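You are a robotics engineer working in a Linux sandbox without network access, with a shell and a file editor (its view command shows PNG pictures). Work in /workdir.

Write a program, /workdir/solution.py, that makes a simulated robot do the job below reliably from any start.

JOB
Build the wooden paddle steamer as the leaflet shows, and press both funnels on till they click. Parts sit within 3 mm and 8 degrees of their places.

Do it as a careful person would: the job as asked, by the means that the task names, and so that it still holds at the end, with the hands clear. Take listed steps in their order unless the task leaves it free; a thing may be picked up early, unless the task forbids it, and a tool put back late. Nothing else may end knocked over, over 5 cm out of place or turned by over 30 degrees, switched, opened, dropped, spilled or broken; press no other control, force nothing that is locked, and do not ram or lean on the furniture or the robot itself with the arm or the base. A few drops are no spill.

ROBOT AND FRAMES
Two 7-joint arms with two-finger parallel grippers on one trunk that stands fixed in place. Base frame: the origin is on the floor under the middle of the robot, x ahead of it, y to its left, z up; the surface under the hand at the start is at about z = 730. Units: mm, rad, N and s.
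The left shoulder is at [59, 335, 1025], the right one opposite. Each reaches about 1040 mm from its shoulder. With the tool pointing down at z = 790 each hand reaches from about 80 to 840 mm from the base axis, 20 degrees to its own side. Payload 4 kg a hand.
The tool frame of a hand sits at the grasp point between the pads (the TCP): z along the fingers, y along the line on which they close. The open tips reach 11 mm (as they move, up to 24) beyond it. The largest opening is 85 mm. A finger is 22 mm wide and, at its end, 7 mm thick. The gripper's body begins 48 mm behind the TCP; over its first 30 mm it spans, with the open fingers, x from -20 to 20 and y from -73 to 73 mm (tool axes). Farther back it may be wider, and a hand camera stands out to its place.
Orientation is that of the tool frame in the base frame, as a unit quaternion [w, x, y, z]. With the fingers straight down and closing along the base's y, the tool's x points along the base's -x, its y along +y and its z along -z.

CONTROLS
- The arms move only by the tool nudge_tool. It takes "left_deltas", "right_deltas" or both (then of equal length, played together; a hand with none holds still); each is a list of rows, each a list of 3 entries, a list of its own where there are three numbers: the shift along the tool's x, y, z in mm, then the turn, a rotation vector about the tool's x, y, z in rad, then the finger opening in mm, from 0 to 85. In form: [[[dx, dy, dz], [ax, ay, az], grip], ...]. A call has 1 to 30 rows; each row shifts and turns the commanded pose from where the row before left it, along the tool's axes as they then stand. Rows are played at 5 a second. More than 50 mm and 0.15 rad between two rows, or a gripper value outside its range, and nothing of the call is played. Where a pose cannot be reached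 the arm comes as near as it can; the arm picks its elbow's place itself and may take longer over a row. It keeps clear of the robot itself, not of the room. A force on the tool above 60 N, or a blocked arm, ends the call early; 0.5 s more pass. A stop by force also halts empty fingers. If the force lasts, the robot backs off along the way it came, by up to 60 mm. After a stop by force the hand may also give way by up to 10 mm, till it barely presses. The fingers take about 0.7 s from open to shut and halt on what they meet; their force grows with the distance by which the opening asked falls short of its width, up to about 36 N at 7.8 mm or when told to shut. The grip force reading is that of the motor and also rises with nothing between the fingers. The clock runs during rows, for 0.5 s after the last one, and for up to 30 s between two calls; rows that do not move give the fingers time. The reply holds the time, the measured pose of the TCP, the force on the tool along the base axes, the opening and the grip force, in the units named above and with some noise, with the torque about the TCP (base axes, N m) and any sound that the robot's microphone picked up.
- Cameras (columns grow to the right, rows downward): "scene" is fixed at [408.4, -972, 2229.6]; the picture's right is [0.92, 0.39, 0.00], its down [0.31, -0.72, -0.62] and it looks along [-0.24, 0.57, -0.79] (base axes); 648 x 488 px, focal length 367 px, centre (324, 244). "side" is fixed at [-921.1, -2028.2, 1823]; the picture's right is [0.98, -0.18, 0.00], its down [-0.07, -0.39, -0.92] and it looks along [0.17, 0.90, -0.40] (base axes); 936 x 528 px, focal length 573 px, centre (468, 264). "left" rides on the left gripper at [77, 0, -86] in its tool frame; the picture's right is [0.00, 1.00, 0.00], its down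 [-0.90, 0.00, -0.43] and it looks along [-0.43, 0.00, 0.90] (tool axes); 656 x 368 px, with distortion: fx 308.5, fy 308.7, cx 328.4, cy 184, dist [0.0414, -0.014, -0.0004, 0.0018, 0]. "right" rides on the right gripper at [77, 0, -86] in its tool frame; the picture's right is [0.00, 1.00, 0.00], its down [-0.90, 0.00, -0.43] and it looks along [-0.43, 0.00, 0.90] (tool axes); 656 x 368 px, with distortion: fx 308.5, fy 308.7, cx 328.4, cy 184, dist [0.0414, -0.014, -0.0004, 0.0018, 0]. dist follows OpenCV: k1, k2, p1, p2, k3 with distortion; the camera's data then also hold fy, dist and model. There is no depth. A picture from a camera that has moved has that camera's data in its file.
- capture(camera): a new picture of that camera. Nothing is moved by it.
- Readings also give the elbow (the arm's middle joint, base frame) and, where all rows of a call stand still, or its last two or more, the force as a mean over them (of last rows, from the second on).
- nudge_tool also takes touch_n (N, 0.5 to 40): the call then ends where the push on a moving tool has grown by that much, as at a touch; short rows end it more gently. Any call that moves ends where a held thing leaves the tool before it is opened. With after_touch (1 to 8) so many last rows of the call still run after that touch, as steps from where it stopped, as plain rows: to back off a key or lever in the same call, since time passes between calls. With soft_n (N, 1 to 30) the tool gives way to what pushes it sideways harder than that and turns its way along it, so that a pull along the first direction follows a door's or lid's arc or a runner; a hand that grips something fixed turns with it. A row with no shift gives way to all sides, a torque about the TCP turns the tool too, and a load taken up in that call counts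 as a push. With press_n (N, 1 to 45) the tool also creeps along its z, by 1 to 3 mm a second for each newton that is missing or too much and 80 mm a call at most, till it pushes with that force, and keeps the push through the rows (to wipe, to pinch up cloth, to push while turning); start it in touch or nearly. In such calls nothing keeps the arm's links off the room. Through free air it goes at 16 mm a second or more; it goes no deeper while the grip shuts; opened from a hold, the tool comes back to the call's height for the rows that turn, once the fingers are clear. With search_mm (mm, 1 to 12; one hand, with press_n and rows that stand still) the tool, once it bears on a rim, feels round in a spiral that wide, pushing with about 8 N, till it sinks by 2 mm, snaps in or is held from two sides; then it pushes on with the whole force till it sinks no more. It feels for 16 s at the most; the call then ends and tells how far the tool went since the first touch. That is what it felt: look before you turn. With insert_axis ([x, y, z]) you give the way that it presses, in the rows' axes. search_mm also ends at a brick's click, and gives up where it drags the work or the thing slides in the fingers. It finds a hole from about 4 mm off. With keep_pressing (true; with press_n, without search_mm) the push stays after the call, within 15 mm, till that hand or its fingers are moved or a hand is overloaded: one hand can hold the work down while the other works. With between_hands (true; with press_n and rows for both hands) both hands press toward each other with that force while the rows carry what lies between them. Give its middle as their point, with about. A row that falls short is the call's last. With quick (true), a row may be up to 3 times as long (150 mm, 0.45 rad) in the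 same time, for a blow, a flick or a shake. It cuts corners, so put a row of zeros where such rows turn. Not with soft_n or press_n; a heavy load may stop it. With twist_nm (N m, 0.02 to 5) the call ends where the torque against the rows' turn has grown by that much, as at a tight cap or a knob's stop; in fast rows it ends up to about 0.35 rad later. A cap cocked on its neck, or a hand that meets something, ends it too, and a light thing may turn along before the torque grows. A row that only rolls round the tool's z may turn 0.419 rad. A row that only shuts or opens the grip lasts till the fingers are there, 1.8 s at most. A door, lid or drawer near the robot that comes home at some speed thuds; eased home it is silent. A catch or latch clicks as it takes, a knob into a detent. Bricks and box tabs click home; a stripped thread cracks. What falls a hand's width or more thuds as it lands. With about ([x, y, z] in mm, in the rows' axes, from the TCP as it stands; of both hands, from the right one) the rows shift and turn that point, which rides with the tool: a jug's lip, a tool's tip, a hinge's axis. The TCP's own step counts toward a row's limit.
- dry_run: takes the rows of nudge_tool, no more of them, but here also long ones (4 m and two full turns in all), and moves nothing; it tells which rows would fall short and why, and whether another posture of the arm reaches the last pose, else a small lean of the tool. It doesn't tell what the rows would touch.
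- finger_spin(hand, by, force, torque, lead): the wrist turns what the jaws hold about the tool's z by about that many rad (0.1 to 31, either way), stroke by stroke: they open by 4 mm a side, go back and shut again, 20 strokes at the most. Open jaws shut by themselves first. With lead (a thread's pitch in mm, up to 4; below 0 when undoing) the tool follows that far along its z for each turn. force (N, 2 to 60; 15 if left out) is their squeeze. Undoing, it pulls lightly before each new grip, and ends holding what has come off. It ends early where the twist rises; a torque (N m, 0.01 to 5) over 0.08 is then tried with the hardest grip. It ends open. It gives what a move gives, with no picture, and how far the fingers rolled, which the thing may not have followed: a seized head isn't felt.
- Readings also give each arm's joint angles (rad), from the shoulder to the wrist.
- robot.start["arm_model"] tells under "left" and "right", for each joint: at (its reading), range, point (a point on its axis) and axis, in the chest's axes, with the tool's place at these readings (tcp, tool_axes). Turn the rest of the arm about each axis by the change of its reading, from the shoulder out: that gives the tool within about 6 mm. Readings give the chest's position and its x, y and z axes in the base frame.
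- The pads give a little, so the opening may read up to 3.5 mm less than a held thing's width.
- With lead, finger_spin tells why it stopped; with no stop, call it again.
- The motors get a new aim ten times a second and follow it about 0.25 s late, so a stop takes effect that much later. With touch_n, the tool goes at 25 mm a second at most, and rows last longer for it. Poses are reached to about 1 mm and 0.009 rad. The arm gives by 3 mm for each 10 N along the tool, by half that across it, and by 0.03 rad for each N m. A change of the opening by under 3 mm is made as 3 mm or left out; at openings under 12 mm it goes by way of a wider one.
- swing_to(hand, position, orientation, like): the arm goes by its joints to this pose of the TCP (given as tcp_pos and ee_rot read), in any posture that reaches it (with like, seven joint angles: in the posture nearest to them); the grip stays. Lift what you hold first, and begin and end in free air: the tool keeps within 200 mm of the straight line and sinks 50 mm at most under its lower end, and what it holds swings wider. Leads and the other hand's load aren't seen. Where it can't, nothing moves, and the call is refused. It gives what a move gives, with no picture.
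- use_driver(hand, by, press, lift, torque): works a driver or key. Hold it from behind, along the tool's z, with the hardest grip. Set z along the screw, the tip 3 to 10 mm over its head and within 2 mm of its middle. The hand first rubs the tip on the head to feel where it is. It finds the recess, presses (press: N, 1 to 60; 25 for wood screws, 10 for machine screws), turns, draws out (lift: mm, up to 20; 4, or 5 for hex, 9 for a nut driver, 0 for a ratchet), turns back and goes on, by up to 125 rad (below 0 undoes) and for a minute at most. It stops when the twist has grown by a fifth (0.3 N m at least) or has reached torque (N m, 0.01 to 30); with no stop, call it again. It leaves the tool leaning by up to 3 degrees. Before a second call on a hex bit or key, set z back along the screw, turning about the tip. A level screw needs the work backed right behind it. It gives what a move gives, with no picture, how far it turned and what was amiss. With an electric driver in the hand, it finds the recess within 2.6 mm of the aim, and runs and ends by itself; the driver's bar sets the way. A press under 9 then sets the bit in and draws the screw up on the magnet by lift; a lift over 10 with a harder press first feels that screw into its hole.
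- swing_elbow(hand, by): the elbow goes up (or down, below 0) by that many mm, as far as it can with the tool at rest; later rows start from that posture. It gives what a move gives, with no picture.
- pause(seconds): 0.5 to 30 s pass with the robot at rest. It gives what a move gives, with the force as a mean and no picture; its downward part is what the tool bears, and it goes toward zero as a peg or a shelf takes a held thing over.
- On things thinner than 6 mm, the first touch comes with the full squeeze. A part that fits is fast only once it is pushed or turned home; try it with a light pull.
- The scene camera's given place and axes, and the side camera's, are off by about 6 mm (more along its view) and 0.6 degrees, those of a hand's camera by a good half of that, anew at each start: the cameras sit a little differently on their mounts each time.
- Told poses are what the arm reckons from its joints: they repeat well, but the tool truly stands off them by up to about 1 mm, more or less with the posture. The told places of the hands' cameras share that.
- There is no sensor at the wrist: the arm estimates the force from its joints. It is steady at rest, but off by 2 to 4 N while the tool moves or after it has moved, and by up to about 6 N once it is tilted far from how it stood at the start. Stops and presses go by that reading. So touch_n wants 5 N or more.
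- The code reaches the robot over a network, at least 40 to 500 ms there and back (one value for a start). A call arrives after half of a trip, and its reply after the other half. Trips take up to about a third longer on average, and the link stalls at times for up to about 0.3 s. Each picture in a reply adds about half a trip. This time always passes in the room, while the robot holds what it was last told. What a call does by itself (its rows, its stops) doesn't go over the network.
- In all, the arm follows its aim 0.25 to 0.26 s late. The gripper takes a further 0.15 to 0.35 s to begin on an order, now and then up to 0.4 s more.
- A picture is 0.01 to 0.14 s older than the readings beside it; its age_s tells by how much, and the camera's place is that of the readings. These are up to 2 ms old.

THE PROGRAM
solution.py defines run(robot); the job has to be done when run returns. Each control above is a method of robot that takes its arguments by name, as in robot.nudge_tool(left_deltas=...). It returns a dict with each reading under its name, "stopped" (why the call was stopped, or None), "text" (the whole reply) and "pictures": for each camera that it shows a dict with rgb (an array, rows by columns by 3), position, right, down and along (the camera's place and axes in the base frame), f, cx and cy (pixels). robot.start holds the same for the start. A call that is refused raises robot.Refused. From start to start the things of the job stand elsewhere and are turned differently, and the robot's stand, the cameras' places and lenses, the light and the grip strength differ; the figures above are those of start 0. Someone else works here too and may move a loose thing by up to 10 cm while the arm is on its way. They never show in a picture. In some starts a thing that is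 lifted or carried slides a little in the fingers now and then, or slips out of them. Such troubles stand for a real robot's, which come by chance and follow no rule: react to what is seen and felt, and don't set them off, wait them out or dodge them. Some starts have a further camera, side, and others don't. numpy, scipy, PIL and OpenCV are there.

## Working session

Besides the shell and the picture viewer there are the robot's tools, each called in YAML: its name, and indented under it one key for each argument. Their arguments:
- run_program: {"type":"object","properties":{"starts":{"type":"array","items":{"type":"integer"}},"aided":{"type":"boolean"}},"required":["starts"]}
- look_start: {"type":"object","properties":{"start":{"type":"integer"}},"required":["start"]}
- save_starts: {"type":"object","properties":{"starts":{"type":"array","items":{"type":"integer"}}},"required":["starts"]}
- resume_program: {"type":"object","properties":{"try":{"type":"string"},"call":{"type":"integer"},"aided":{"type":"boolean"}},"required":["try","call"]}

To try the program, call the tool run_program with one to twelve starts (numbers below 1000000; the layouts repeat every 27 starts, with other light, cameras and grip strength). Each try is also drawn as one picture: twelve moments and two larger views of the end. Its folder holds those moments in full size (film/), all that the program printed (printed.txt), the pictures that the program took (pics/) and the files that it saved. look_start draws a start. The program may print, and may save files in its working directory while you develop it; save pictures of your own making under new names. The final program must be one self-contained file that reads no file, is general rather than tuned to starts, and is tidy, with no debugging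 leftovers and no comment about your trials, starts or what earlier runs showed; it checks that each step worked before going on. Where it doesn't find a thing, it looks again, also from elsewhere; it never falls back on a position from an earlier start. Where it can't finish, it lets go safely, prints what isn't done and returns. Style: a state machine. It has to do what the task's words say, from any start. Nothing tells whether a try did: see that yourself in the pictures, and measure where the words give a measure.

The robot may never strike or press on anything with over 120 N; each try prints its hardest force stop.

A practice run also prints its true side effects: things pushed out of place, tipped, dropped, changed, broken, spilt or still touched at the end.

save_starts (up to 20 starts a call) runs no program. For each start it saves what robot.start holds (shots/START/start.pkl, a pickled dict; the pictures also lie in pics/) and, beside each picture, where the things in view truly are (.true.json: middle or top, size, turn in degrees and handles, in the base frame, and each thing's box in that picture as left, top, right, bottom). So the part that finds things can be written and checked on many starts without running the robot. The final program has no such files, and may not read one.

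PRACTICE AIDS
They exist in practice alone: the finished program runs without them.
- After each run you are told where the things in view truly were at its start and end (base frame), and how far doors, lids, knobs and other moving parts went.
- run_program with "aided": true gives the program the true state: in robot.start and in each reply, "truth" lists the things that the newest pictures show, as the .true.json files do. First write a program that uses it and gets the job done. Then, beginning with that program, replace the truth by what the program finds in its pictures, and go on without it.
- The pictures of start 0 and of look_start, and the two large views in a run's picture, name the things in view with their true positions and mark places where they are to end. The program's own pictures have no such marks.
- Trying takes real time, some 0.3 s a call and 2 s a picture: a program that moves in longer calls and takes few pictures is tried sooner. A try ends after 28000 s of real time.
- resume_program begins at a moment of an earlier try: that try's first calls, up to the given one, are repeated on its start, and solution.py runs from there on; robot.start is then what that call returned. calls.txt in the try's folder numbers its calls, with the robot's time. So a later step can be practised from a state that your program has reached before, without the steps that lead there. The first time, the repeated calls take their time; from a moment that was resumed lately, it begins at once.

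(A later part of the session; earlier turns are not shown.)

```bash
cd /workdir && cat src/d_plan.py src/e_arm.py; cat t12.py
```

```text
# ---------------------------------------------------------------- reach, room and grips

WRIST_TO_TCP = 309.5
STRETCH = 729.0
SPIN_RANGE = np.radians(150)
FINGERS_DOWN = np.diag([1.0, -1.0, -1.0])
LIFT_OFF = 16.0
HOVER = 7.0


def attitude(spin, lean=(0, 0, 0)):
    """Tool axes: fingers down with the camera toward the bearing spin, then leant by a rotation vector."""
    return rot(lean) @ rot(EZ * spin) @ FINGERS_DOWN


def spin_and_lean(R):
    lean = unit(np.cross(-EZ, R[:, 2])) * angle(-EZ, R[:, 2])
    return yaw_of(rot(-lean) @ R), lean


def bearing(arm, T):
    """Of the wrist, seen from the shoulder."""
    x, y, _ = T[:3, 3] - WRIST_TO_TCP * T[:3, 2] - arm.shoulder
    return np.arctan2(y, x)


def spin_of(arm, T):
    """The spin at a pose, counted the way that the arm's last joint can turn to it."""
    return bearing(arm, T) + wrapped(spin_and_lean(T[:3, :3])[0] - bearing(arm, T))


def strain(arm, poses, rise):
    """A price for working at each of these poses and up to rise above it; infinite where out of reach."""
    fingers = poses[:, :3, 2]
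    wrist = poses[:, :3, 3] - WRIST_TO_TCP * fingers - arm.shoulder
    stretch = np.maximum(np.linalg.norm(wrist, axis=1), np.linalg.norm(wrist + rise * EZ, axis=1))
    outward = unit(wrist * (1, 1, 0))
    sides = poses[:, :3, 0] - fingers * poses[:, 2:3, 0] / (poses[:, 2:3, 2] - 1)
    spin = abs(wrapped(np.arctan2(sides[:, 1], sides[:, 0]) - np.arctan2(wrist[:, 1], wrist[:, 0])))
    kink = np.arccos(np.clip((stretch ** 2 + 314.4 ** 2 - 420.8 ** 2) / (2 * stretch * 314.4), -1, 1))
    dip = kink - np.arcsin(np.clip(wrist[:, 2] / stretch, -1, 1))
    forearm = outward * np.cos(dip)[:, None] - EZ * np.sin(dip)[:, None]
    bend = np.arccos(np.clip((forearm * fingers).sum(1), -1, 1))
    price = (np.maximum(stretch - 705, 0) / 18) ** 2 + np.maximum(spin - 1.7, 0) + 4 * np.maximum(0.6 - bend, 0)
    return np.where((stretch < STRETCH) & (spin < SPIN_RANGE) & (bend > 0.25) & (bend < 1.95), price, np.inf)


def within_reach(arm, T):
    """The pose, with the hand leant about its TCP as far as the arm's length demands."""
    ray = T[:3, 3] - arm.shoulder
    far = np.linalg.norm(ray)
    most = np.arccos(np.clip((far ** 2 + WRIST_TO_TCP ** 2 - STRETCH ** 2) / (2 * far * WRIST_TO_TCP), -1, 1))
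    excess = max(angle(T[:3, 2], ray) - most, 0)
    return twisted(T, np.r_[0, 0, 0, excess * unit(np.cross(T[:3, 2], ray))])


class Terrain:
    """The height of all that stands on a square of the table, grown sideways by some margins."""

    def __init__(self, things, middle, half, cell, margins):
        self.corner, self.cell, self.count = np.asarray(middle[:2]) - half, cell, int(2 * half / cell)
        self.margins = np.array(margins, np.float32)
        height = np.full((self.count, self.count), TABLE, np.float32)
        for shape, pose in things:
            P = apply(pose, shape.surface)
            P = P[(abs(P[:, :2] - middle[:2]) < half).all(1)]
            np.maximum.at(height, self.cells(P), P[:, 2])
        height = cv2.morphologyEx(height, cv2.MORPH_CLOSE, np.ones((3, 3)))
        sizes = [2 * round(margin / cell) + 1 for margin in margins]
        self.layers = np.dstack([cv2.dilate(height, cv2.getStructuringElement(cv2.MORPH_ELLIPSE, (n, n))) for n in sizes])

    def cells(self, P):
        return tuple(np.clip((P[..., i] - self.corner[i]) / self.cell, 0, self.count - 1).astype(int) for i in (0, 1))

    def gaps(self, P):
        """How high the points stand over the terrain, for each margin."""
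        return P[..., 2:] - self.layers[self.cells(P)]

    def room(self, P):
        """How many of the margins a cloud of points keeps; its lowest points may come close to the ground."""
        slack = 1.2 + 0.25 * (P[..., 2:] - P[..., 2:].min(-2, keepdims=True))
        return (self.gaps(P) >= np.minimum(self.margins, slack)).all(-2).sum(-1)


def underside(P, cell=2.5):
    """The lowest of the points over each small square."""
    P = P[np.argsort(P[:, 2])]
    key = np.round(P[:, :2] / cell).astype(int) @ (1, 4096)
    return P[np.unique(key, return_index=True)[1]]


def settled(shape, pose, terrain):
    """The pose that a shape takes when it is let down onto the terrain and tips till it rests."""
    for _ in range(4):
        P, centre = underside(apply(pose, shape.surface), 4.0), apply(pose, shape.mass_centre)
        x, y, _ = (P - centre).T
        rise, *tip = linprog((1, 0, 0), -np.c_[np.ones(len(P)), y, -x], terrain.gaps(P)[:, 0],
                             bounds=[(None, None), (-0.15, 0.15), (-0.15, 0.15)]).x
        pose = twisted(pose, np.r_[0, 0, rise, tip, 0], centre)
    return pose


def route(arm, start, goal, terrain, body, margin):
    """Poses from start to goal that keep the points of body (tool frame) over the terrain and stay low."""
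    (spin, lean), (_, lean_to) = spin_and_lean(start[:3, :3]), spin_and_lean(goal[:3, :3])
    spin = arm.spin + wrapped(spin - arm.spin) if start is arm.pose else spin_of(arm, start)
    turn = spin_of(arm, goal) - spin
    way = goal[:3, 3] - start[:3, 3]
    count = 2 + int(max(np.linalg.norm(way) / 15, abs(turn) / 0.1, np.linalg.norm(lean_to - lean) / 0.06))
    line = [frame(start[:3, 3] + t * way, attitude(spin + t * turn, lean + t * (lean_to - lean)))
            for t in np.linspace(0, 1, count)]
    level = np.array([T[2, 3] for T in line])

    def raised(T, height):
        return within_reach(arm, shifted(T, EZ * (height - T[2, 3])))

    for _ in range(3):
        level = level + [max(0, margin - terrain.gaps(apply(raised(T, z), body)).min()) for T, z in zip(line, level)]
        level = np.minimum(np.maximum.accumulate(level), np.maximum.accumulate(level[::-1])[::-1])
    level = np.max([level, np.r_[level[1:], 0], np.r_[0, level[:-1]]], axis=0)
    up = [raised(start, z) for z in np.arange(start[2, 3], level[0], 20)[1:]]
    down = [raised(goal, z) for z in np.arange(goal[2, 3], level[-1], 20)[::-1]]
    return up + [raised(T, z) for T, z in zip(line, level)] + down


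def up_of(pose):
    """The vertical in a thing's own frame, rounded."""
    return (0, 0, 1) if pose[2, 2] > 0.995 else tuple(pose[2, :3].round(2))


class Grip:
    """One way to hold a part: the tool's pose in the part's frame, the width held and a price."""

    def __init__(self, tool, width, price):
        self.tool, self.width, self.price = tool, width, price
        self.undersides = {}

    def hand(self, opening, up):
        """The points of the hand that may meet something, in the part's frame, whose axis up is vertical."""
        if (opening, up) not in self.undersides:
            points = underside(apply(frame(R=levelling(up)) @ self.tool, hand_shape(opening).surface))
            self.undersides[opening, up] = (points @ levelling(up)).astype(np.float32)
        return self.undersides[opening, up]


@lru_cache(maxsize=None)
def grips(kind, up):
    """Ways to hold a part that rests with this axis up, so that the pads bear well on it
    and the rest of the hand keeps off it."""
    found, upright = [], up[2] == 1
    body, corners = kind.shape.surface[::5], kind.shape.corners
    pitches = np.radians(np.arange(-48, 49, 8) if upright else np.arange(-64, 65, 8))
    for (across, width, points), side, pitch in product(kind.patches, (1, -1), pitches):
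        if abs(across @ up) > (0.1 if len(kind.patches) > 2 else 0.6) or side < 0 and upright and kind.fold != 1:
            continue
        along = unit(np.cross(across, up))
        rise = np.cross(along, across)
        fingers = rot(side * across * pitch) @ -rise
        R = np.column_stack([np.cross(side * across, fingers), side * across, fingers])
        spans, heights = points @ along, points @ rise
        ground = 0 if upright else (corners[abs(corners @ along - spans.mean()) < np.ptp(spans) / 2 + 10] @ rise).min()
        offsets = np.linspace(spans.min(), spans.max(), 7) if np.ptp(spans) > 12 else [spans.mean()]
        levels = np.maximum(heights.max() - np.array([34, 27, 21, 17, 13, 10]), max(heights.min() - 10, ground + 1.8))
        for offset, level in product(offsets, np.unique(levels)):
            tip = (offset + 8 * fingers @ along) * along + (level + 11 * abs(np.sin(pitch))) * rise
            local = (points - tip) @ R
            borne = points[(abs(local[:, 0]) <= PAD_WIDTH / 2) & (local[:, 2] <= 0) & (local[:, 2] >= -PAD_LENGTH)]
            tool = frame(tip - tip_reach(width) * fingers, R)
            if len(borne) < 6 or hand_shape(width).holds(apply(inv(tool), body), 1.5).any():
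                continue
            spread, overlap = np.sqrt(borne.var(0).sum()), heights.max() - level
            off_centre = abs((borne.mean(0) - kind.shape.mass_centre) @ along)
            price = (pitch / 0.5) ** 2 + (6 / spread) ** 2 + (off_centre / 16) ** 2 + (5 / overlap) ** 2
            found.append(Grip(tool, width, price))
    return found


ROOM_MARGINS = (1.5, 3, 5, 8)
ROOM_PRICES = np.array([np.inf, 5, 1.8, 0.6, 0])


class Site:
    """Where a part is taken or put down: poses of it that differ by turns about the vertical, and what stands round.
    gaps are the openings to choose from, on each side of the part, with their prices."""

    def __init__(self, kind, poses, around, gaps):
        self.poses, self.gaps, self.up = np.array(poses), gaps, up_of(poses[0])
        shape, middle = kind.shape, apply(poses[0], kind.shape.middle)
        self.terrain = Terrain(around, middle, 340, 1.0, ROOM_MARGINS)
        self.sunk = max(0, -self.terrain.gaps(apply(poses[0], shape.surface))[:, 0].min())
        gap = self.terrain.gaps(apply(poses[0], shape.corners[shape.corners[:, 2] >= 0]))[:, 0].min()
        self.snug = np.array([shifted(pose, -EZ * gap * (abs(gap) < 3)) for pose in poses])
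        self.own = Terrain([(shape, shifted(self.snug[0], 200 * EZ))], middle, 150, 1.0, (1,))
        self.own.layers -= 200

    def prices(self, arms, grip):
        """For each pose: each arm's price for a grip, and the best opening round the part."""
        prices = np.array([strain(arm, self.snug @ grip.tool, self.sunk + LIFT_OFF) for arm in arms])
        rooms = np.full((len(self.gaps), len(self.poses)), np.inf)
        openings = np.minimum(grip.width + 2 * np.array(list(self.gaps)), FULL_OPENING).round().astype(int)
        k = np.flatnonzero(np.isfinite(prices).any(0))

        def room(terrain, opening, k):
            R, p = self.snug[k, :3, :3].astype(np.float32), self.snug[k, None, :3, 3].astype(np.float32)
            return terrain.room(grip.hand(opening, self.up) @ R.transpose(0, 2, 1) + p)

        if len(k):
            shut = room(self.terrain, grip.width, k)
            k, shut = k[shut > 0], shut[shut > 0]
        for i, (opening, extra) in enumerate(zip(openings, self.gaps.values())):
            if len(k) and room(self.own, opening, [0])[0]:
                rooms[i, k] = ROOM_PRICES[np.minimum(shut, room(self.terrain, opening, k))] + extra
        return prices + rooms.min(0), openings[rooms.argmin(0)]


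TAKING, PUTTING = {8: 0, 4.5: 0.8}, {5: 0, 2.5: 0.5}


class Plan:
    """Which arm moves a part from start to goal, with which grip and which openings at the two ends."""

    def __init__(self, price, arm, grip, start, opening, lift, goal, release):
        self.price, self.arm, self.grip = price, arm, grip
        self.start, self.opening, self.lift = start, opening, lift
        self.goal, self.release = goal, release


def plans(arms, kind, source, target):
    """For each arm and each pose at the source, the best way to move a part to the target; the best first."""
    found = {}
    for grip in sorted(grips(kind, source.up), key=lambda grip: grip.price):
        if found and grip.price > min(plan.price for plan in found.values()) + 1:
            break
        if not any(np.isfinite(strain(arm, target.poses @ grip.tool, 0)).any() for arm in arms):
            continue
        taking, openings = source.prices(arms, grip)
        if not np.isfinite(taking).any():
            continue
        putting, releases = target.prices(arms, grip)
        bearings = [np.arctan2(*(site.poses @ grip.tool)[:, 1::-1, 1].T) for site in (source, target)]
        totals = grip.price + taking[..., None] + putting[:, None] + 0.3 * abs(wrapped(bearings[0][:, None] - bearings[1]))
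        for a, i in zip(*np.nonzero(np.isfinite(totals).any(2))):
            j = totals[a, i].argmin()
            if (a, i) not in found or totals[a, i, j] < found[a, i].price:
                found[a, i] = Plan(totals[a, i, j], arms[a], grip, source.poses[i], openings[i], source.sunk + LIFT_OFF,
                                   target.poses[j], releases[j])
    return sorted(found.values(), key=lambda plan: plan.price)


# ---------------------------------------------------------------- one arm

class Trouble(Exception):
    """A step did not work out."""


class Arm:
    """An arm with its gripper and camera, moved by poses in the base frame."""

    def __init__(self, robot, name, side):
        self.robot, self.name, self.side = robot, name, side
        start = robot.start
        self.shoulder = start["chest position"] + start["arm_model"][name]["point"][1] @ np.array(start["chest axes"])
        self.clicked = False
        self.read(start)
        self.opening = min(self.width, FULL_OPENING)
        self.told_mount = self.mount = inv(self.pose) @ camera_frame(start["pictures"][name])
        self.board_tint = np.array([-0.22, 0.25, 2.1])

    def read(self, reply):
        w, x, y, z = reply[self.name + "_ee_rot"]
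        self.pose = frame(reply[self.name + "_tcp_pos"], Rotation.from_quat([x, y, z, w]).as_matrix())
        self.width = max(reply[self.name + "_grip_width"], 0.0)
        self.force = np.array(reply[self.name + "_wrist_force"])
        self.clicked |= any(sound in str(reply.get("heard")) for sound in ("snap", "click"))
        self.holding = self.width > 4 and reply[self.name + "_grasp_force"] > 8
        wound = bearing(self, self.pose) - self.side * reply[self.name + "_joint angles"][6]
        self.spin = wound + wrapped(spin_and_lean(self.pose[:3, :3])[0] - wound)

    def look(self):
        return View(self.robot.capture(camera=self.name)["pictures"][self.name], self)

    def rows(self, poses, step, turn, slack=1.5):
        """Rows for a path, as few as keep within slack of it."""
        rows, here, skipped = [], self.pose, []
        for pose, following in zip(poses, list(poses[1:]) + [None]):
            skipped.append(pose[:3, 3] - here[:3, 3])
            if following is not None:
                distance, rotation = apart(here, following)
                off = np.linalg.norm(np.cross(skipped, unit(following[:3, 3] - here[:3, 3])), axis=1).max()
                if distance <= step and rotation <= turn and off <= slack:
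                    continue
            distance, rotation = apart(here, pose)
            count = int(np.ceil(max(distance / step, rotation / turn, 1e-6)))
            spin = rotvec(here[:3, :3].T @ pose[:3, :3]) / count
            for i in range(count):
                shift = (here[:3, :3] @ rot(i * spin)).T @ skipped[-1] / count
                rows.append([shift.tolist(), spin.tolist(), float(self.opening)])
            here, skipped = pose, []
        return rows

    def reaches(self, poses):
        """Whether a dry run finds all of a path in reach."""
        rows = self.rows(poses, 200, 0.7, slack=8)
        if len(rows) > 30:
            rows = self.rows(poses, 400, 1.2, slack=30)[:30]
        text = self.robot.dry_run(**{self.name + "_deltas": rows})["text"]
        if "fall short" in text: note("dry run:", text[:300])  #D
        return "fall short" not in text

    def play(self, rows, **options):
        """Play rows till they are done or something stops them; returns the last reply."""
        for first in range(0, len(rows), 30):
            loaded = self.holding and self.opening == 0
            reply = self.robot.nudge_tool(**{self.name + "_deltas": rows[first:first + 30]}, **options)
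            self.read(reply)
            if loaded and not self.holding:
                raise Trouble("the part slipped out of the fingers")
            if reply["stopped"]:
                break
        return reply

    def move(self, *poses, step=45.0):
        reply = self.play(self.rows(poses, step, 0.145))
        if reply["stopped"]:
            raise Trouble(f"the {self.name} arm was {reply['stopped']}")

    def rise(self, height, step=20.0):
        self.move(*[within_reach(self, shifted(self.pose, EZ * z)) for z in np.linspace(0, height, 6)[1:]], step=step)

    def feel(self, *poses, step, force):
        """Move slowly; returns whether a touch ended the move."""
        return bool(self.play(self.rows(poses, step, 0.03), touch_n=force)["stopped"])

    def stand(self, count=1, **options):
        return self.play([[[0, 0, 0], [0, 0, 0], float(self.opening)]] * count, **options)

    def open_to(self, opening):
        self.opening = float(np.clip(opening, 0, FULL_OPENING))
        self.stand()

    def push_down(self, force, count=5, **options):
        reply = self.stand(count, press_n=force, insert_axis=(-self.pose[2, :3]).tolist(), **options)
        note("push", force, options, (reply["stopped"] or "")[32:70], self.force, round(self.pose[2, 3], 1))  #D

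    def as_told(self, view, T):
        """A pose for the tool, found in the picture just taken, in terms of the arm's own readings."""
        return self.pose @ inv(view.tool) @ T
from dev import *
for k in PARTS:
    t=time.time();print(k.name,k.shape.mass_centre,[(R[2].round(2),len(grips(k,up_of(frame(R=R))))) for R in k.attitudes],round(time.time()-t,1))
```

```bash
cd /workdir && cat src/e_scene.py src/f_job.py
```

```text
# ---------------------------------------------------------------- what stands where

SURE, DOUBTFUL = 0.42, 0.3
STANDING = (4, 4, 0.7, 0.004, 0.004, 0.08)


class Thing:
    def __init__(self, kind, pose):
        self.kind, self.pose = kind, pose
        self.seat = None

    @property
    def item(self):
        return self.kind.shape, self.pose

    @property
    def middle(self):
        return apply(self.pose, self.kind.shape.middle)


class Scene:
    """The things on the table, as the pictures showed them."""

    def __init__(self):
        self.things = []
        self.board = self.hull = None

    def of(self, kind):
        return [thing for thing in self.things if thing.kind is kind]

    def loose(self, kind):
        return [thing for thing in self.of(kind) if thing.seat is None]

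    def items(self, *without):
        return [thing.item for thing in self.things if thing not in without]

    def screens(self, thing=None):
        """What may hide this thing."""
        return self.items(thing, self.board)

    def add(self, kind, pose):
        self.things.append(Thing(kind, pose))
        return self.things[-1]

    def move_hull(self, pose):
        self.hull.pose = pose
        for thing in self.things:
            if thing.seat is not None:
                thing.pose = pose @ thing.seat

    def find_board(self, views):
        """The blue oblong on the table."""
        top = TABLE + BOARD_THICKNESS
        found = []
        for view in views:
            blue = ((likeness(view.tints, 0) > 0.6) & view.valid).astype(np.uint8)
            _, labels, stats, _ = cv2.connectedComponentsWithStats(cv2.morphologyEx(blue, cv2.MORPH_OPEN, np.ones((3, 3))))
            if len(stats) > 1 and stats[1:, 4].max() > 0.02 * blue.size:
                v, u = np.nonzero(labels == 1 + stats[1:, 4].argmax())
                rays = np.c_[(np.c_[u, v] - view.centre) / view.focal, np.ones(len(u))] @ view.camera[:3, :3].T
                found.append((view.camera[:3, 3] + rays * (top - view.camera[2, 3]) / rays[:, 2:])[:, :2])
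        if not found:
            return False
        middle, sides, turn = cv2.minAreaRect(np.vstack(found).astype(np.float32))
        note("board", np.round(middle), np.round(sides), round(turn))  #D
        if abs(np.sort(sides)[::-1] - np.ptp(BOARD.shape.corners, axis=0)[:2]).max() > 40:
            return False
        pose = planar(*middle, top, np.radians(turn + 90 * (sides[1] > sides[0])))
        self.board = self.add(BOARD, fit(BOARD.shape, pose, views, [], (15, 15, 0.5, 0.002, 0.002, 0.03), (8, 5, 3, 2))[0])
        return True

    def search(self, kind, views, area, count=1, on=(), attitudes=(np.eye(3),), least=SURE):
        """Look for more things of a kind within an area (pose, half length, half width). They may stand on
        the table, the board and the things named by on. Adds and returns what it finds."""
        shape, (middle, *halves) = kind.shape, area
        step = max(4.0, shape.radius / 9) if kind.peg == 0 else 3.0
        x, y = np.meshgrid(*(np.arange(-half, half + 0.1, step) for half in halves))
        spots = apply(middle, np.c_[x.ravel(), y.ravel(), np.zeros(x.size)])
        ground = Terrain([thing.item for thing in (self.board, *on)], middle[:3, 3], np.hypot(*halves) + 10, 3.0, (0,))
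        spots[:, 2] -= ground.gaps(spots)[:, 0]
        taken = self.items(self.board, *on)
        turns = int(np.ceil(2 * np.pi * shape.radius / (1.3 * step)))
        spread = (step, step, 1.0, 0.004, 0.004, step / shape.radius)
        rated = []
        for view, R in product(views, attitudes):
            upright = R[2, 2] > 0.99
            fold = kind.fold if upright else 1
            yaws = np.linspace(0, 2 * np.pi / fold, -(-turns // fold), endpoint=False) if fold else [0]
            poses = guesses(view, shape, [rot(EZ * yaw) @ R for yaw in yaws], spots - upright * kind.peg * EZ, step,
                            taken, count + 3)
            if poses and fold == 1 and upright and not kind.peg:
                poses.append(twisted(poses[0], np.r_[0, 0, 0, np.pi * EZ], apply(poses[0], shape.middle)))
            for pose in poses:
                reach = max(4, 1.2 * step * view.focal[0] / np.linalg.norm(apply(pose, shape.middle) - view.camera[:3, 3]))
                reaches = np.maximum(reach * np.array([1, 0.7, 0.4, 0.25, 0, 0]), 2)
                pose = fit(shape, pose, [view], self.screens(), spread, reaches)[0]
                score, share = agreement(shape, pose, view, self.screens())
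                rated.append((score * min(1, share / 0.7), pose))
        found = []
        rated.sort(key=lambda entry: -entry[0])
        note("search", kind.name, np.array([s for s, _ in rated[:6]]))  #D
        for score, pose in rated:
            middle = apply(pose, shape.middle)
            if score > least and len(found) < count and all(np.linalg.norm(t.middle - middle) > 18 for t in found):
                found.append(self.add(kind, pose))
        return found

    def check(self, thing, views, spread=STANDING, reaches=(6, 4, 3, 2, 2), least=0.2):
        """Fit a thing anew, near where it was. Returns how well the pictures agree and how much they show."""
        shape, screens = thing.kind.shape, self.screens(thing)
        pose = fit(shape, thing.pose, views, screens, spread, reaches)[0]
        score, share = max((agreement(shape, pose, view, screens) for view in views), key=np.prod)
        if score > least:
            thing.pose = pose
            if thing is self.hull:
                self.move_hull(pose)
        return score, share

    def review(self, views):
        """Fit anew what the pictures show of the loose things, and forget those that are not there.
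        Returns whether anything has changed."""
        changed = False
        for thing in [thing for thing in self.things if thing.seat is None and thing is not self.board]:
            before = thing.pose
            if not any(view.in_sight(apply(before, thing.kind.shape.paint[0][:60]), []).mean() > 0.3 for view in views):
                continue
            score, share = self.check(thing, views)
            note("   review", thing.kind.name, round(score, 2), round(share, 2), show(inv(before) @ thing.pose))  #D
            if share > 0.5 and score < 0.2 and thing.kind.patches:
                self.things.remove(thing)
                changed = True
            changed |= apart(before, thing.pose)[0] > 5
        return changed

    def aim_flag(self, thing, views):
        """Turn the flagstaff about its pole till its flag covers the most red."""
        red = list(COLOURS).index("red")
        P, normals, colours = thing.kind.shape.paint
        P, normals = P[colours == red], normals[colours == red]

        def redness(pose):
            total = 0
            for view in views:
                sight = apply(inv(pose), view.camera[:3, 3]) - P
                area = np.maximum((sight * normals).sum(1), 0) / np.linalg.norm(sight, axis=1) ** 3
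                cells = view.cells(view.project(apply(pose, P)))
                total += area @ ((likeness(view.tints[cells], red) - 0.15) * view.in_sight(apply(pose, P), []))
            return total

        thing.pose = max((thing.pose @ frame(R=rot(EZ * a)) for a in np.radians(np.arange(0, 360, 4))), key=redness)


# ---------------------------------------------------------------- the job

PARTS = (SALOON, WHEELHOUSE, FUNNEL, PADDLE_BOX, CAPSTAN, LIFEBOAT, SUN_DECK, MAST, FLAGSTAFF)
NEEDED = {kind: sum(k is kind for step in STEPS for k, _ in step) for kind in PARTS}
TRAVEL_MARGIN = 12.0


def camera_pose(arm, eye, spin, tilt):
    """The tool's pose that puts its camera at eye, looking down, tilted toward its own side of the hand."""
    fingers_off = angle(arm.told_mount[:3, 2], EZ)
    R = attitude(spin, -(fingers_off + tilt) * rot(EZ * spin) @ EY)
    return within_reach(arm, frame(eye - R @ arm.told_mount[:3, 3], R))


class Job:
    """The states of the job; each returns the next one, or None at the end."""

    def __init__(self, robot):
        self.robot = robot
        self.arms = [Arm(robot, "right", -1), Arm(robot, "left", 1)]
        self.scene = Scene()
        self.arm = self.part = self.plan = self.task = self.held = None

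    # ---- moving about

    def path(self, arm, start, goal, opening, held=None, floor=140.0):
        """A route over all that is known, and at least floor over the table."""
        body = hand_shape(round(opening)).surface[::2]
        if held is not None:
            body = np.vstack([body, apply(held, self.part.kind.shape.surface[::7])])
        things = self.scene.items(self.part if held is not None else None)
        terrain = Terrain(things, (start[:3, 3] + goal[:3, 3]) / 2, 700, 3.0, (TRAVEL_MARGIN,))
        far = np.linalg.norm(goal[:2, 3] - start[:2, 3]) > 60
        np.maximum(terrain.layers, TABLE + far * floor - TRAVEL_MARGIN, out=terrain.layers)
        return route(arm, start, goal, terrain, body, TRAVEL_MARGIN)

    def go(self, arm, goal, opening=None):
        """Travel with an empty hand."""
        self.make_way(arm)
        self.travel(arm, goal, opening)

    def make_way(self, arm):
        for other in self.arms:
            if other is not arm and apart(other.pose, self.rest(other))[0] > 30:
                self.travel(other, self.rest(other))

    def travel(self, arm, goal, opening=None):
        opening = arm.opening if opening is None else opening
        poses = self.path(arm, arm.pose, goal, max(opening, arm.opening))
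        if not arm.reaches(poses):
            raise Trouble(f"the {arm.name} arm finds no way")
        if abs(opening - arm.opening) > 1:
            rise = [pose for pose in poses if np.linalg.norm(pose[:2, 3] - arm.pose[:2, 3]) < 1]
            if rise:
                arm.move(*rise)
            poses, arm.opening = poses[len(rise):] or poses[-1:], opening
        arm.move(*poses)

    @staticmethod
    def rest(arm):
        return frame(arm.shoulder * (1, 1, 0) + (340, 170 * arm.side, TABLE + 290), attitude(0.3 * arm.side))

    def look_from(self, arm, eye, spin=0.0, tilt=0.0):
        self.go(arm, camera_pose(arm, np.asarray(eye, float), spin, tilt), FULL_OPENING)
        return arm.look()

    # ---- finding things

    def survey(self):
        """Find the board, the hull and the leaflet, calibrate both cameras on the hull, then find the parts."""
        scene, overviews, wide = self.scene, [], []
        for arm in self.arms:
            for x, y in ((590, 20), (560, -150), (590, 250), (420, 50)):
                wide.append(self.look_from(arm, (x, y * arm.side, TABLE + 480), tilt=0.17))
                if scene.hull or self.find_fixtures(wide):
                    break
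            else:
                raise Trouble("the hull was not found")
            views = wide[-1:]
            length = scene.board.pose[:3, 0] * np.sign(scene.board.pose[1, 0])
            ahead = np.arctan2(-length[0], length[1])
            views.append(self.look_from(arm, scene.board.middle + 255 * arm.side * length - 15 * np.cross(length, EZ) + 335 * EZ, ahead))
            overviews.append(views[-1])
            for turn in (1, -1):
                eye = scene.hull.middle + 70 * turn * length + 210 * EZ
                views.append(self.look_from(arm, eye, ahead + 1.2 * turn, -0.35))
            scene.move_hull(calibrate(arm, views, HULL.shape, scene.hull.pose))
            note(arm.name, "mount", arm.mount[:3, 3], np.degrees(rotvec(arm.mount[:3, :3] @ arm.told_mount[:3, :3].T)), "hull", show(scene.hull.pose), [np.round(agreement(HULL.shape, scene.hull.pose, v, []), 2) for v in views])  #D
        scene.board.pose = shifted(scene.board.pose, EZ * (scene.hull.pose[2, 3] - scene.board.pose[2, 3]))
        for thing in [scene.board] + scene.of(LEAFLET_STAND):
            scene.check(thing, wide + overviews, (8, 8, 0.1, 0.001, 0.001, 0.02))
        self.find_parts(overviews + wide, 0)
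        return self.choose

    def find_fixtures(self, views):
        scene = self.scene
        if scene.board or scene.find_board(views):
            for scene.hull in scene.search(HULL, views, (scene.board.pose, 260, 160)):
                scene.search(LEAFLET_STAND, views, (scene.board.pose, 300, 400), least=0.2)
        return bool(scene.hull)

    def missing(self):
        return [kind for kind in PARTS if len(self.scene.of(kind)) < NEEDED[kind]]

    def find_parts(self, views, beyond):
        """Look for all that is not known, on the board and up to some way beyond its edges."""
        scene = self.scene
        area = scene.board.pose, 380 + beyond, 162 + beyond
        for kind in self.missing():
            if not kind.peg:
                scene.search(kind, views, area, NEEDED[kind] - len(scene.of(kind)))
        if not scene.of(HOLDER):
            scene.search(HOLDER, views, area)
        for kind, holder in product(self.missing(), scene.of(HOLDER)):
            if kind.peg:
                scene.search(kind, views, (holder.pose, 42, 6), on=[holder], least=DOUBTFUL)
        for flagstaff in scene.loose(FLAGSTAFF):
            scene.aim_flag(flagstaff, views)

    # ---- one part

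    def plans_for(self, part, seat):
        found = plans(self.arms, part, self.scene.hull.pose @ seat, self.scene.items(part),
                      part.kind.depth + HOVER)
        return sorted(found, key=lambda plan: plan.price + 0.3 * (plan.arm is not self.arm))

    def open_places(self):
        """The places of the leaflet's steps that are still empty, step by step."""
        filled = [thing.seat[:3, 3] for thing in self.scene.things if thing.seat is not None]
        steps = [[(kind, frame(seat)) for kind, seat in step if not any(np.allclose(seat, p, atol=1) for p in filled)]
                 for step in STEPS]
        return [step for step in steps if step]

    def choose(self):
        """Take the leaflet's next place, and the part and grip that suit it best."""
        if not self.open_places():
            return self.withdraw
        for task in self.open_places()[0]:
            kind, seat = task
            options = [(plan, part) for part in self.scene.loose(kind) for plan in self.plans_for(part, seat)[:4]]
            for plan, part in sorted(options, key=lambda option: option[0].price):
                self.task, self.part, self.plan, self.arm = task, part, plan, plan.arm
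                note("==", kind.name, plan.arm.name, round(plan.price, 1), "w", plan.grip.width, "pitch", round(np.degrees(np.arcsin(plan.grip.tool[2, 0]))), plan.grip.tool[:3, 3], plan.opening, plan.release)  #D
                if self.feasible(plan):
                    return self.approach
        raise Trouble("no grip was found")

    def feasible(self, plan):
        arm, kind = plan.arm, self.part.kind
        self.make_way(arm)
        lifted, hover = shifted(plan.take, EZ * (LIFT_OFF + kind.peg)), shifted(plan.put, EZ * (kind.depth + HOVER))
        poses = self.path(arm, arm.pose, lifted, plan.opening) + [plan.take, lifted]
        return arm.reaches(poses + self.path(arm, lifted, hover, plan.grip.width, inv(plan.grip.tool), 75) + [plan.put])

    def over_part(self):
        """The hand just above the part, ready to go down round it."""
        plan = self.plan
        top = apply(self.part.pose, self.part.kind.shape.corners)[:, 2].max()
        tips = apply(plan.take, EZ * tip_reach(plan.opening))[2]
        return within_reach(self.arm, shifted(plan.take, EZ * max(45, top + 22 - tips)))

    def approach(self):
        """Go over the part and see it from close by."""
        arm, part, plan = self.arm, self.part, self.plan
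        self.go(arm, self.over_part(), plan.opening)
        view = arm.look()
        before = part.pose
        score, share = self.scene.check(part, [view], reaches=(10, 7, 4, 3, 2, 2))
        note("close look", round(score, 2), round(share, 2), show(inv(before) @ part.pose))  #D
        if score < 0.25:
            raise Trouble(f"the {part.kind.name} is not where it was")
        self.offset = arm.pose @ inv(view.tool)
        return self.grasp

    def grasp(self):
        arm, part, plan = self.arm, self.part, self.plan
        take = self.offset @ plan.take
        height = arm.pose[2, 3] - take[2, 3]
        arm.move(within_reach(arm, shifted(take, EZ * height)))
        if (arm.feel(*[within_reach(arm, shifted(take, EZ * z)) for z in np.linspace(height, 0, 8)], step=5, force=9)
                and arm.feel(take, step=3, force=9)):
            note("touch", show(inv(take) @ arm.pose), arm.force)  #D
            raise Trouble("the fingers met something on their way down")
        view = arm.look()
        before = part.pose
        score, share = self.scene.check(part, [view], (2, 2, 0.7, 0.004, 0.004, 0.04))
        note("at take", show(inv(take) @ arm.pose), round(score, 2), round(share, 2), show(inv(before) @ part.pose))  #D
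        if score < 0.12:
            raise Trouble(f"the {part.kind.name} is not between the fingers")
        arm.open_to(0)
        note("width", arm.width, arm.force)  #D
        if not (arm.holding and -4 < arm.width - plan.grip.width < 2):
            arm.open_to(plan.opening)
            raise Trouble("the fingers did not close on the part as planned")
        arm.look()  #D
        self.held = self.gripped = self.squared(inv(view.tool) @ part.pose @ plan.turn)
        arm.clicked, self.misses = False, 0
        return self.carry

    def squared(self, held):
        """A part's pose in the tool frame after the pads have centred and squared it."""
        planned = inv(self.plan.grip.tool)
        change = held @ inv(planned)
        centre = apply(planned, self.part.kind.shape.middle)
        shift = (apply(change, centre) - centre) * (1, 0, 1)
        return twisted(planned, np.r_[shift, rotvec(change[:3, :3]) * EY], centre)

    def carry(self):
        arm, kind = self.arm, self.part.kind
        arm.move(shifted(arm.pose, EZ * (LIFT_OFF + kind.peg)), step=10)
        hover = within_reach(arm, shifted(self.plan.goal @ inv(self.held), EZ * (kind.depth + 25)))
        arm.move(*self.path(arm, arm.pose, hover, self.plan.grip.width, self.held, 75))
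        return self.align

    def see_held(self, view):
        """Measure how the part sits in the fingers: since the grip, it may have slid and swung under its weight."""
        shape, pads = self.part.kind.shape, apply(view.tool, EZ * (tip_reach(self.plan.grip.width) - 8))
        across = view.tool[:3, 1]
        level = unit(np.cross(across, EZ))
        axes = np.column_stack([level, across, np.cross(level, across)])

        def tried(start, spread):
            pose = fit(shape, start, [view], [], spread, (4, 3, 2, 2), axes, pads)[0]
            return agreement(shape, pose, view, [])[0], pose

        firm, loose = (0.5, 0.6, 0.8, 0.005, 0.012, 0.005), (0.6, 0.6, 3, 0.005, 0.06, 0.005)
        score, pose = tried(view.tool @ self.gripped, firm)
        starts = [twisted(view.tool @ self.gripped, np.r_[-drop * EZ, swing * across], pads)
                  for drop, swing in product((-6, -3, 0, 3, 6, 9, 13), (-0.1, 0, 0.1))] + [view.tool @ self.held]
        best, slid = max((tried(start, loose) for start in starts), key=lambda entry: entry[0])
        note("held", round(score, 2), show(twisted(inv(view.tool) @ pose @ inv(self.gripped), np.zeros(6))), round(best, 2), show(inv(view.tool) @ slid @ inv(self.gripped)))  #D
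        if best > max(1.2 * score, 0.3):
            score, pose = best, slid
        self.held, self.part.pose = inv(view.tool) @ pose, pose

    def sight(self):
        """See the held part and the hull. Returns how far the part is from its seat, and the tool's pose for it."""
        arm, scene = self.arm, self.scene
        view = arm.look()
        self.see_held(view)
        before = scene.hull.pose  #D
        score = scene.check(scene.hull, [view], (2, 2, 0.7, 0.002, 0.002, 0.008), least=0.15)
        goal = self.seat_for(self.part.pose)
        note("   hull", np.round(score, 2), show(inv(before) @ scene.hull.pose), "off", show(inv(goal) @ self.part.pose))  #D
        return inv(goal) @ self.part.pose, arm.as_told(view, goal @ inv(self.held))

    def align(self):
        """Bring the part square over its pins, by pictures that show both."""
        kind = self.part.kind
        for attempt in range(4):
            off, self.put = self.sight()
            miss = np.linalg.norm(off[:2, 3]) + np.linalg.norm(rotvec(off[:3, :3])) * 0.5 * kind.shape.radius
            if attempt and miss < 1.5 and off[2, 3] < kind.depth + HOVER + 3:
                break
            self.arm.move(shifted(self.put, EZ * (kind.depth + HOVER - 2)), step=15)
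        return self.insert

    def seat_for(self, pose):
        """The part's place on the hull, in that of its like turns which is nearest to this pose."""
        kind, seat = self.task
        goal = self.scene.hull.pose @ seat
        turn = yaw_of(inv(goal) @ pose)
        if kind.fold:
            turn = round(turn * kind.fold / (2 * np.pi)) * 2 * np.pi / kind.fold
        return goal @ frame(R=rot(EZ * turn))

    def insert(self):
        """Lower the part onto its pins, feeling for them where it hangs."""
        arm, kind = self.arm, self.part.kind

        def height():
            return arm.pose[2, 3] - self.put[2, 3]

        touched = arm.feel(shifted(self.put, EZ * (height() - 2)), shifted(self.put, -2 * EZ), step=max(2, height() / 24), force=12)
        note("insert", touched, arm.pose[:3, 3] - self.put[:3, 3], arm.force)  #D
        searches = [3]
        for _ in range(6):
            before = height()
            arm.push_down(12, min(30, 4 + int(max(before, 0) / 2)))
            if height() < 4:
                break
            if before - height() < 2:
                if not searches:
                    break
                arm.push_down(10, search_mm=searches.pop())
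        note("left", arm.pose[:3, 3] - self.put[:3, 3])  #D
        if height() > 4 and self.sight()[0][2, 3] > 4:
            self.misses += 1
            if self.misses > 2:
                raise Trouble(f"the {kind.name} does not go onto its pins")
            arm.rise(max(kind.depth + HOVER + 5 - height(), 8), step=8)
            return self.align
        if kind is FUNNEL and not arm.clicked or height() > 2:
            arm.push_down(20)
        return self.release

    def release(self):
        arm = self.arm
        arm.open_to(self.plan.release)
        self.part.seat = inv(self.scene.hull.pose) @ self.seat_for(self.part.pose)
        self.scene.move_hull(self.scene.hull.pose)
        self.held = None
        arm.rise(60)
        return self.verify

    def verify(self):
        view = self.arm.look()
        self.scene.check(self.scene.hull, [view], (2, 2, 0.7, 0.002, 0.002, 0.008))
        want = self.part.pose
        score = self.scene.check(self.part, [view], (2, 2, 3, 0.03, 0.03, 0.05))
        note("verify", np.round(score, 2), show(inv(want) @ self.part.pose))  #D
        self.part.pose = want
        self.offset = self.arm.pose @ inv(view.tool)
        return self.press if self.part.kind is FUNNEL and not self.arm.clicked else self.choose

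    def press(self):
        """Press on top of the part with shut fingers, harder and harder, till it clicks."""
        arm, part = self.arm, self.part
        top = apply(self.offset @ part.pose, EZ * part.kind.shape.corners[:, 2].max())
        R = within_reach(arm, frame(top + 45 * EZ, attitude(spin_of(arm, arm.pose)))) [:3, :3]
        touch = frame(top - R[:, 2] * tip_reach(0), R)
        arm.rise(max(0, touch[2, 3] + 15 - arm.pose[2, 3]) + 1)
        arm.open_to(0)
        arm.move(shifted(touch, 10 * EZ), step=15)
        arm.feel(shifted(touch, -4 * EZ), step=2, force=8)
        for force in (20, 28, 36, 45):
            if not arm.clicked:
                arm.push_down(force)
        if not arm.clicked:
            arm.feel(shifted(arm.pose, -4 * EZ), step=0.5, force=10)
        arm.rise(30)
        return self.choose

    def recover(self):
        arm, scene = self.arm, self.scene
        if arm.holding:
            return None
        place = arm.pose[:3, 3]
        self.held = None
        arm.rise(50)
        views = [self.look_from(arm, (*(place[:2] - (40, 0)), TABLE + 330), tilt=0.1)]
        if self.part in scene.things and self.part.seat is None:
            scene.things.remove(self.part)
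        scene.review(views)
        self.find_parts(views, 60)
        return self.choose

    def withdraw(self):
        for arm in self.arms:
            self.travel(arm, self.rest(arm))


def run(robot):
    robot = recorded(robot)  #D
    job = Job(robot)
    state = job.survey
    setbacks = 0
    while state:
        try:
            state = state()
        except (Trouble, robot.Refused) as trouble:
            note("TROUBLE", state.__name__, trouble, job.arm and show(job.arm.pose))  #D
            setbacks += 1
            state = job.recover if setbacks < 6 else None
```

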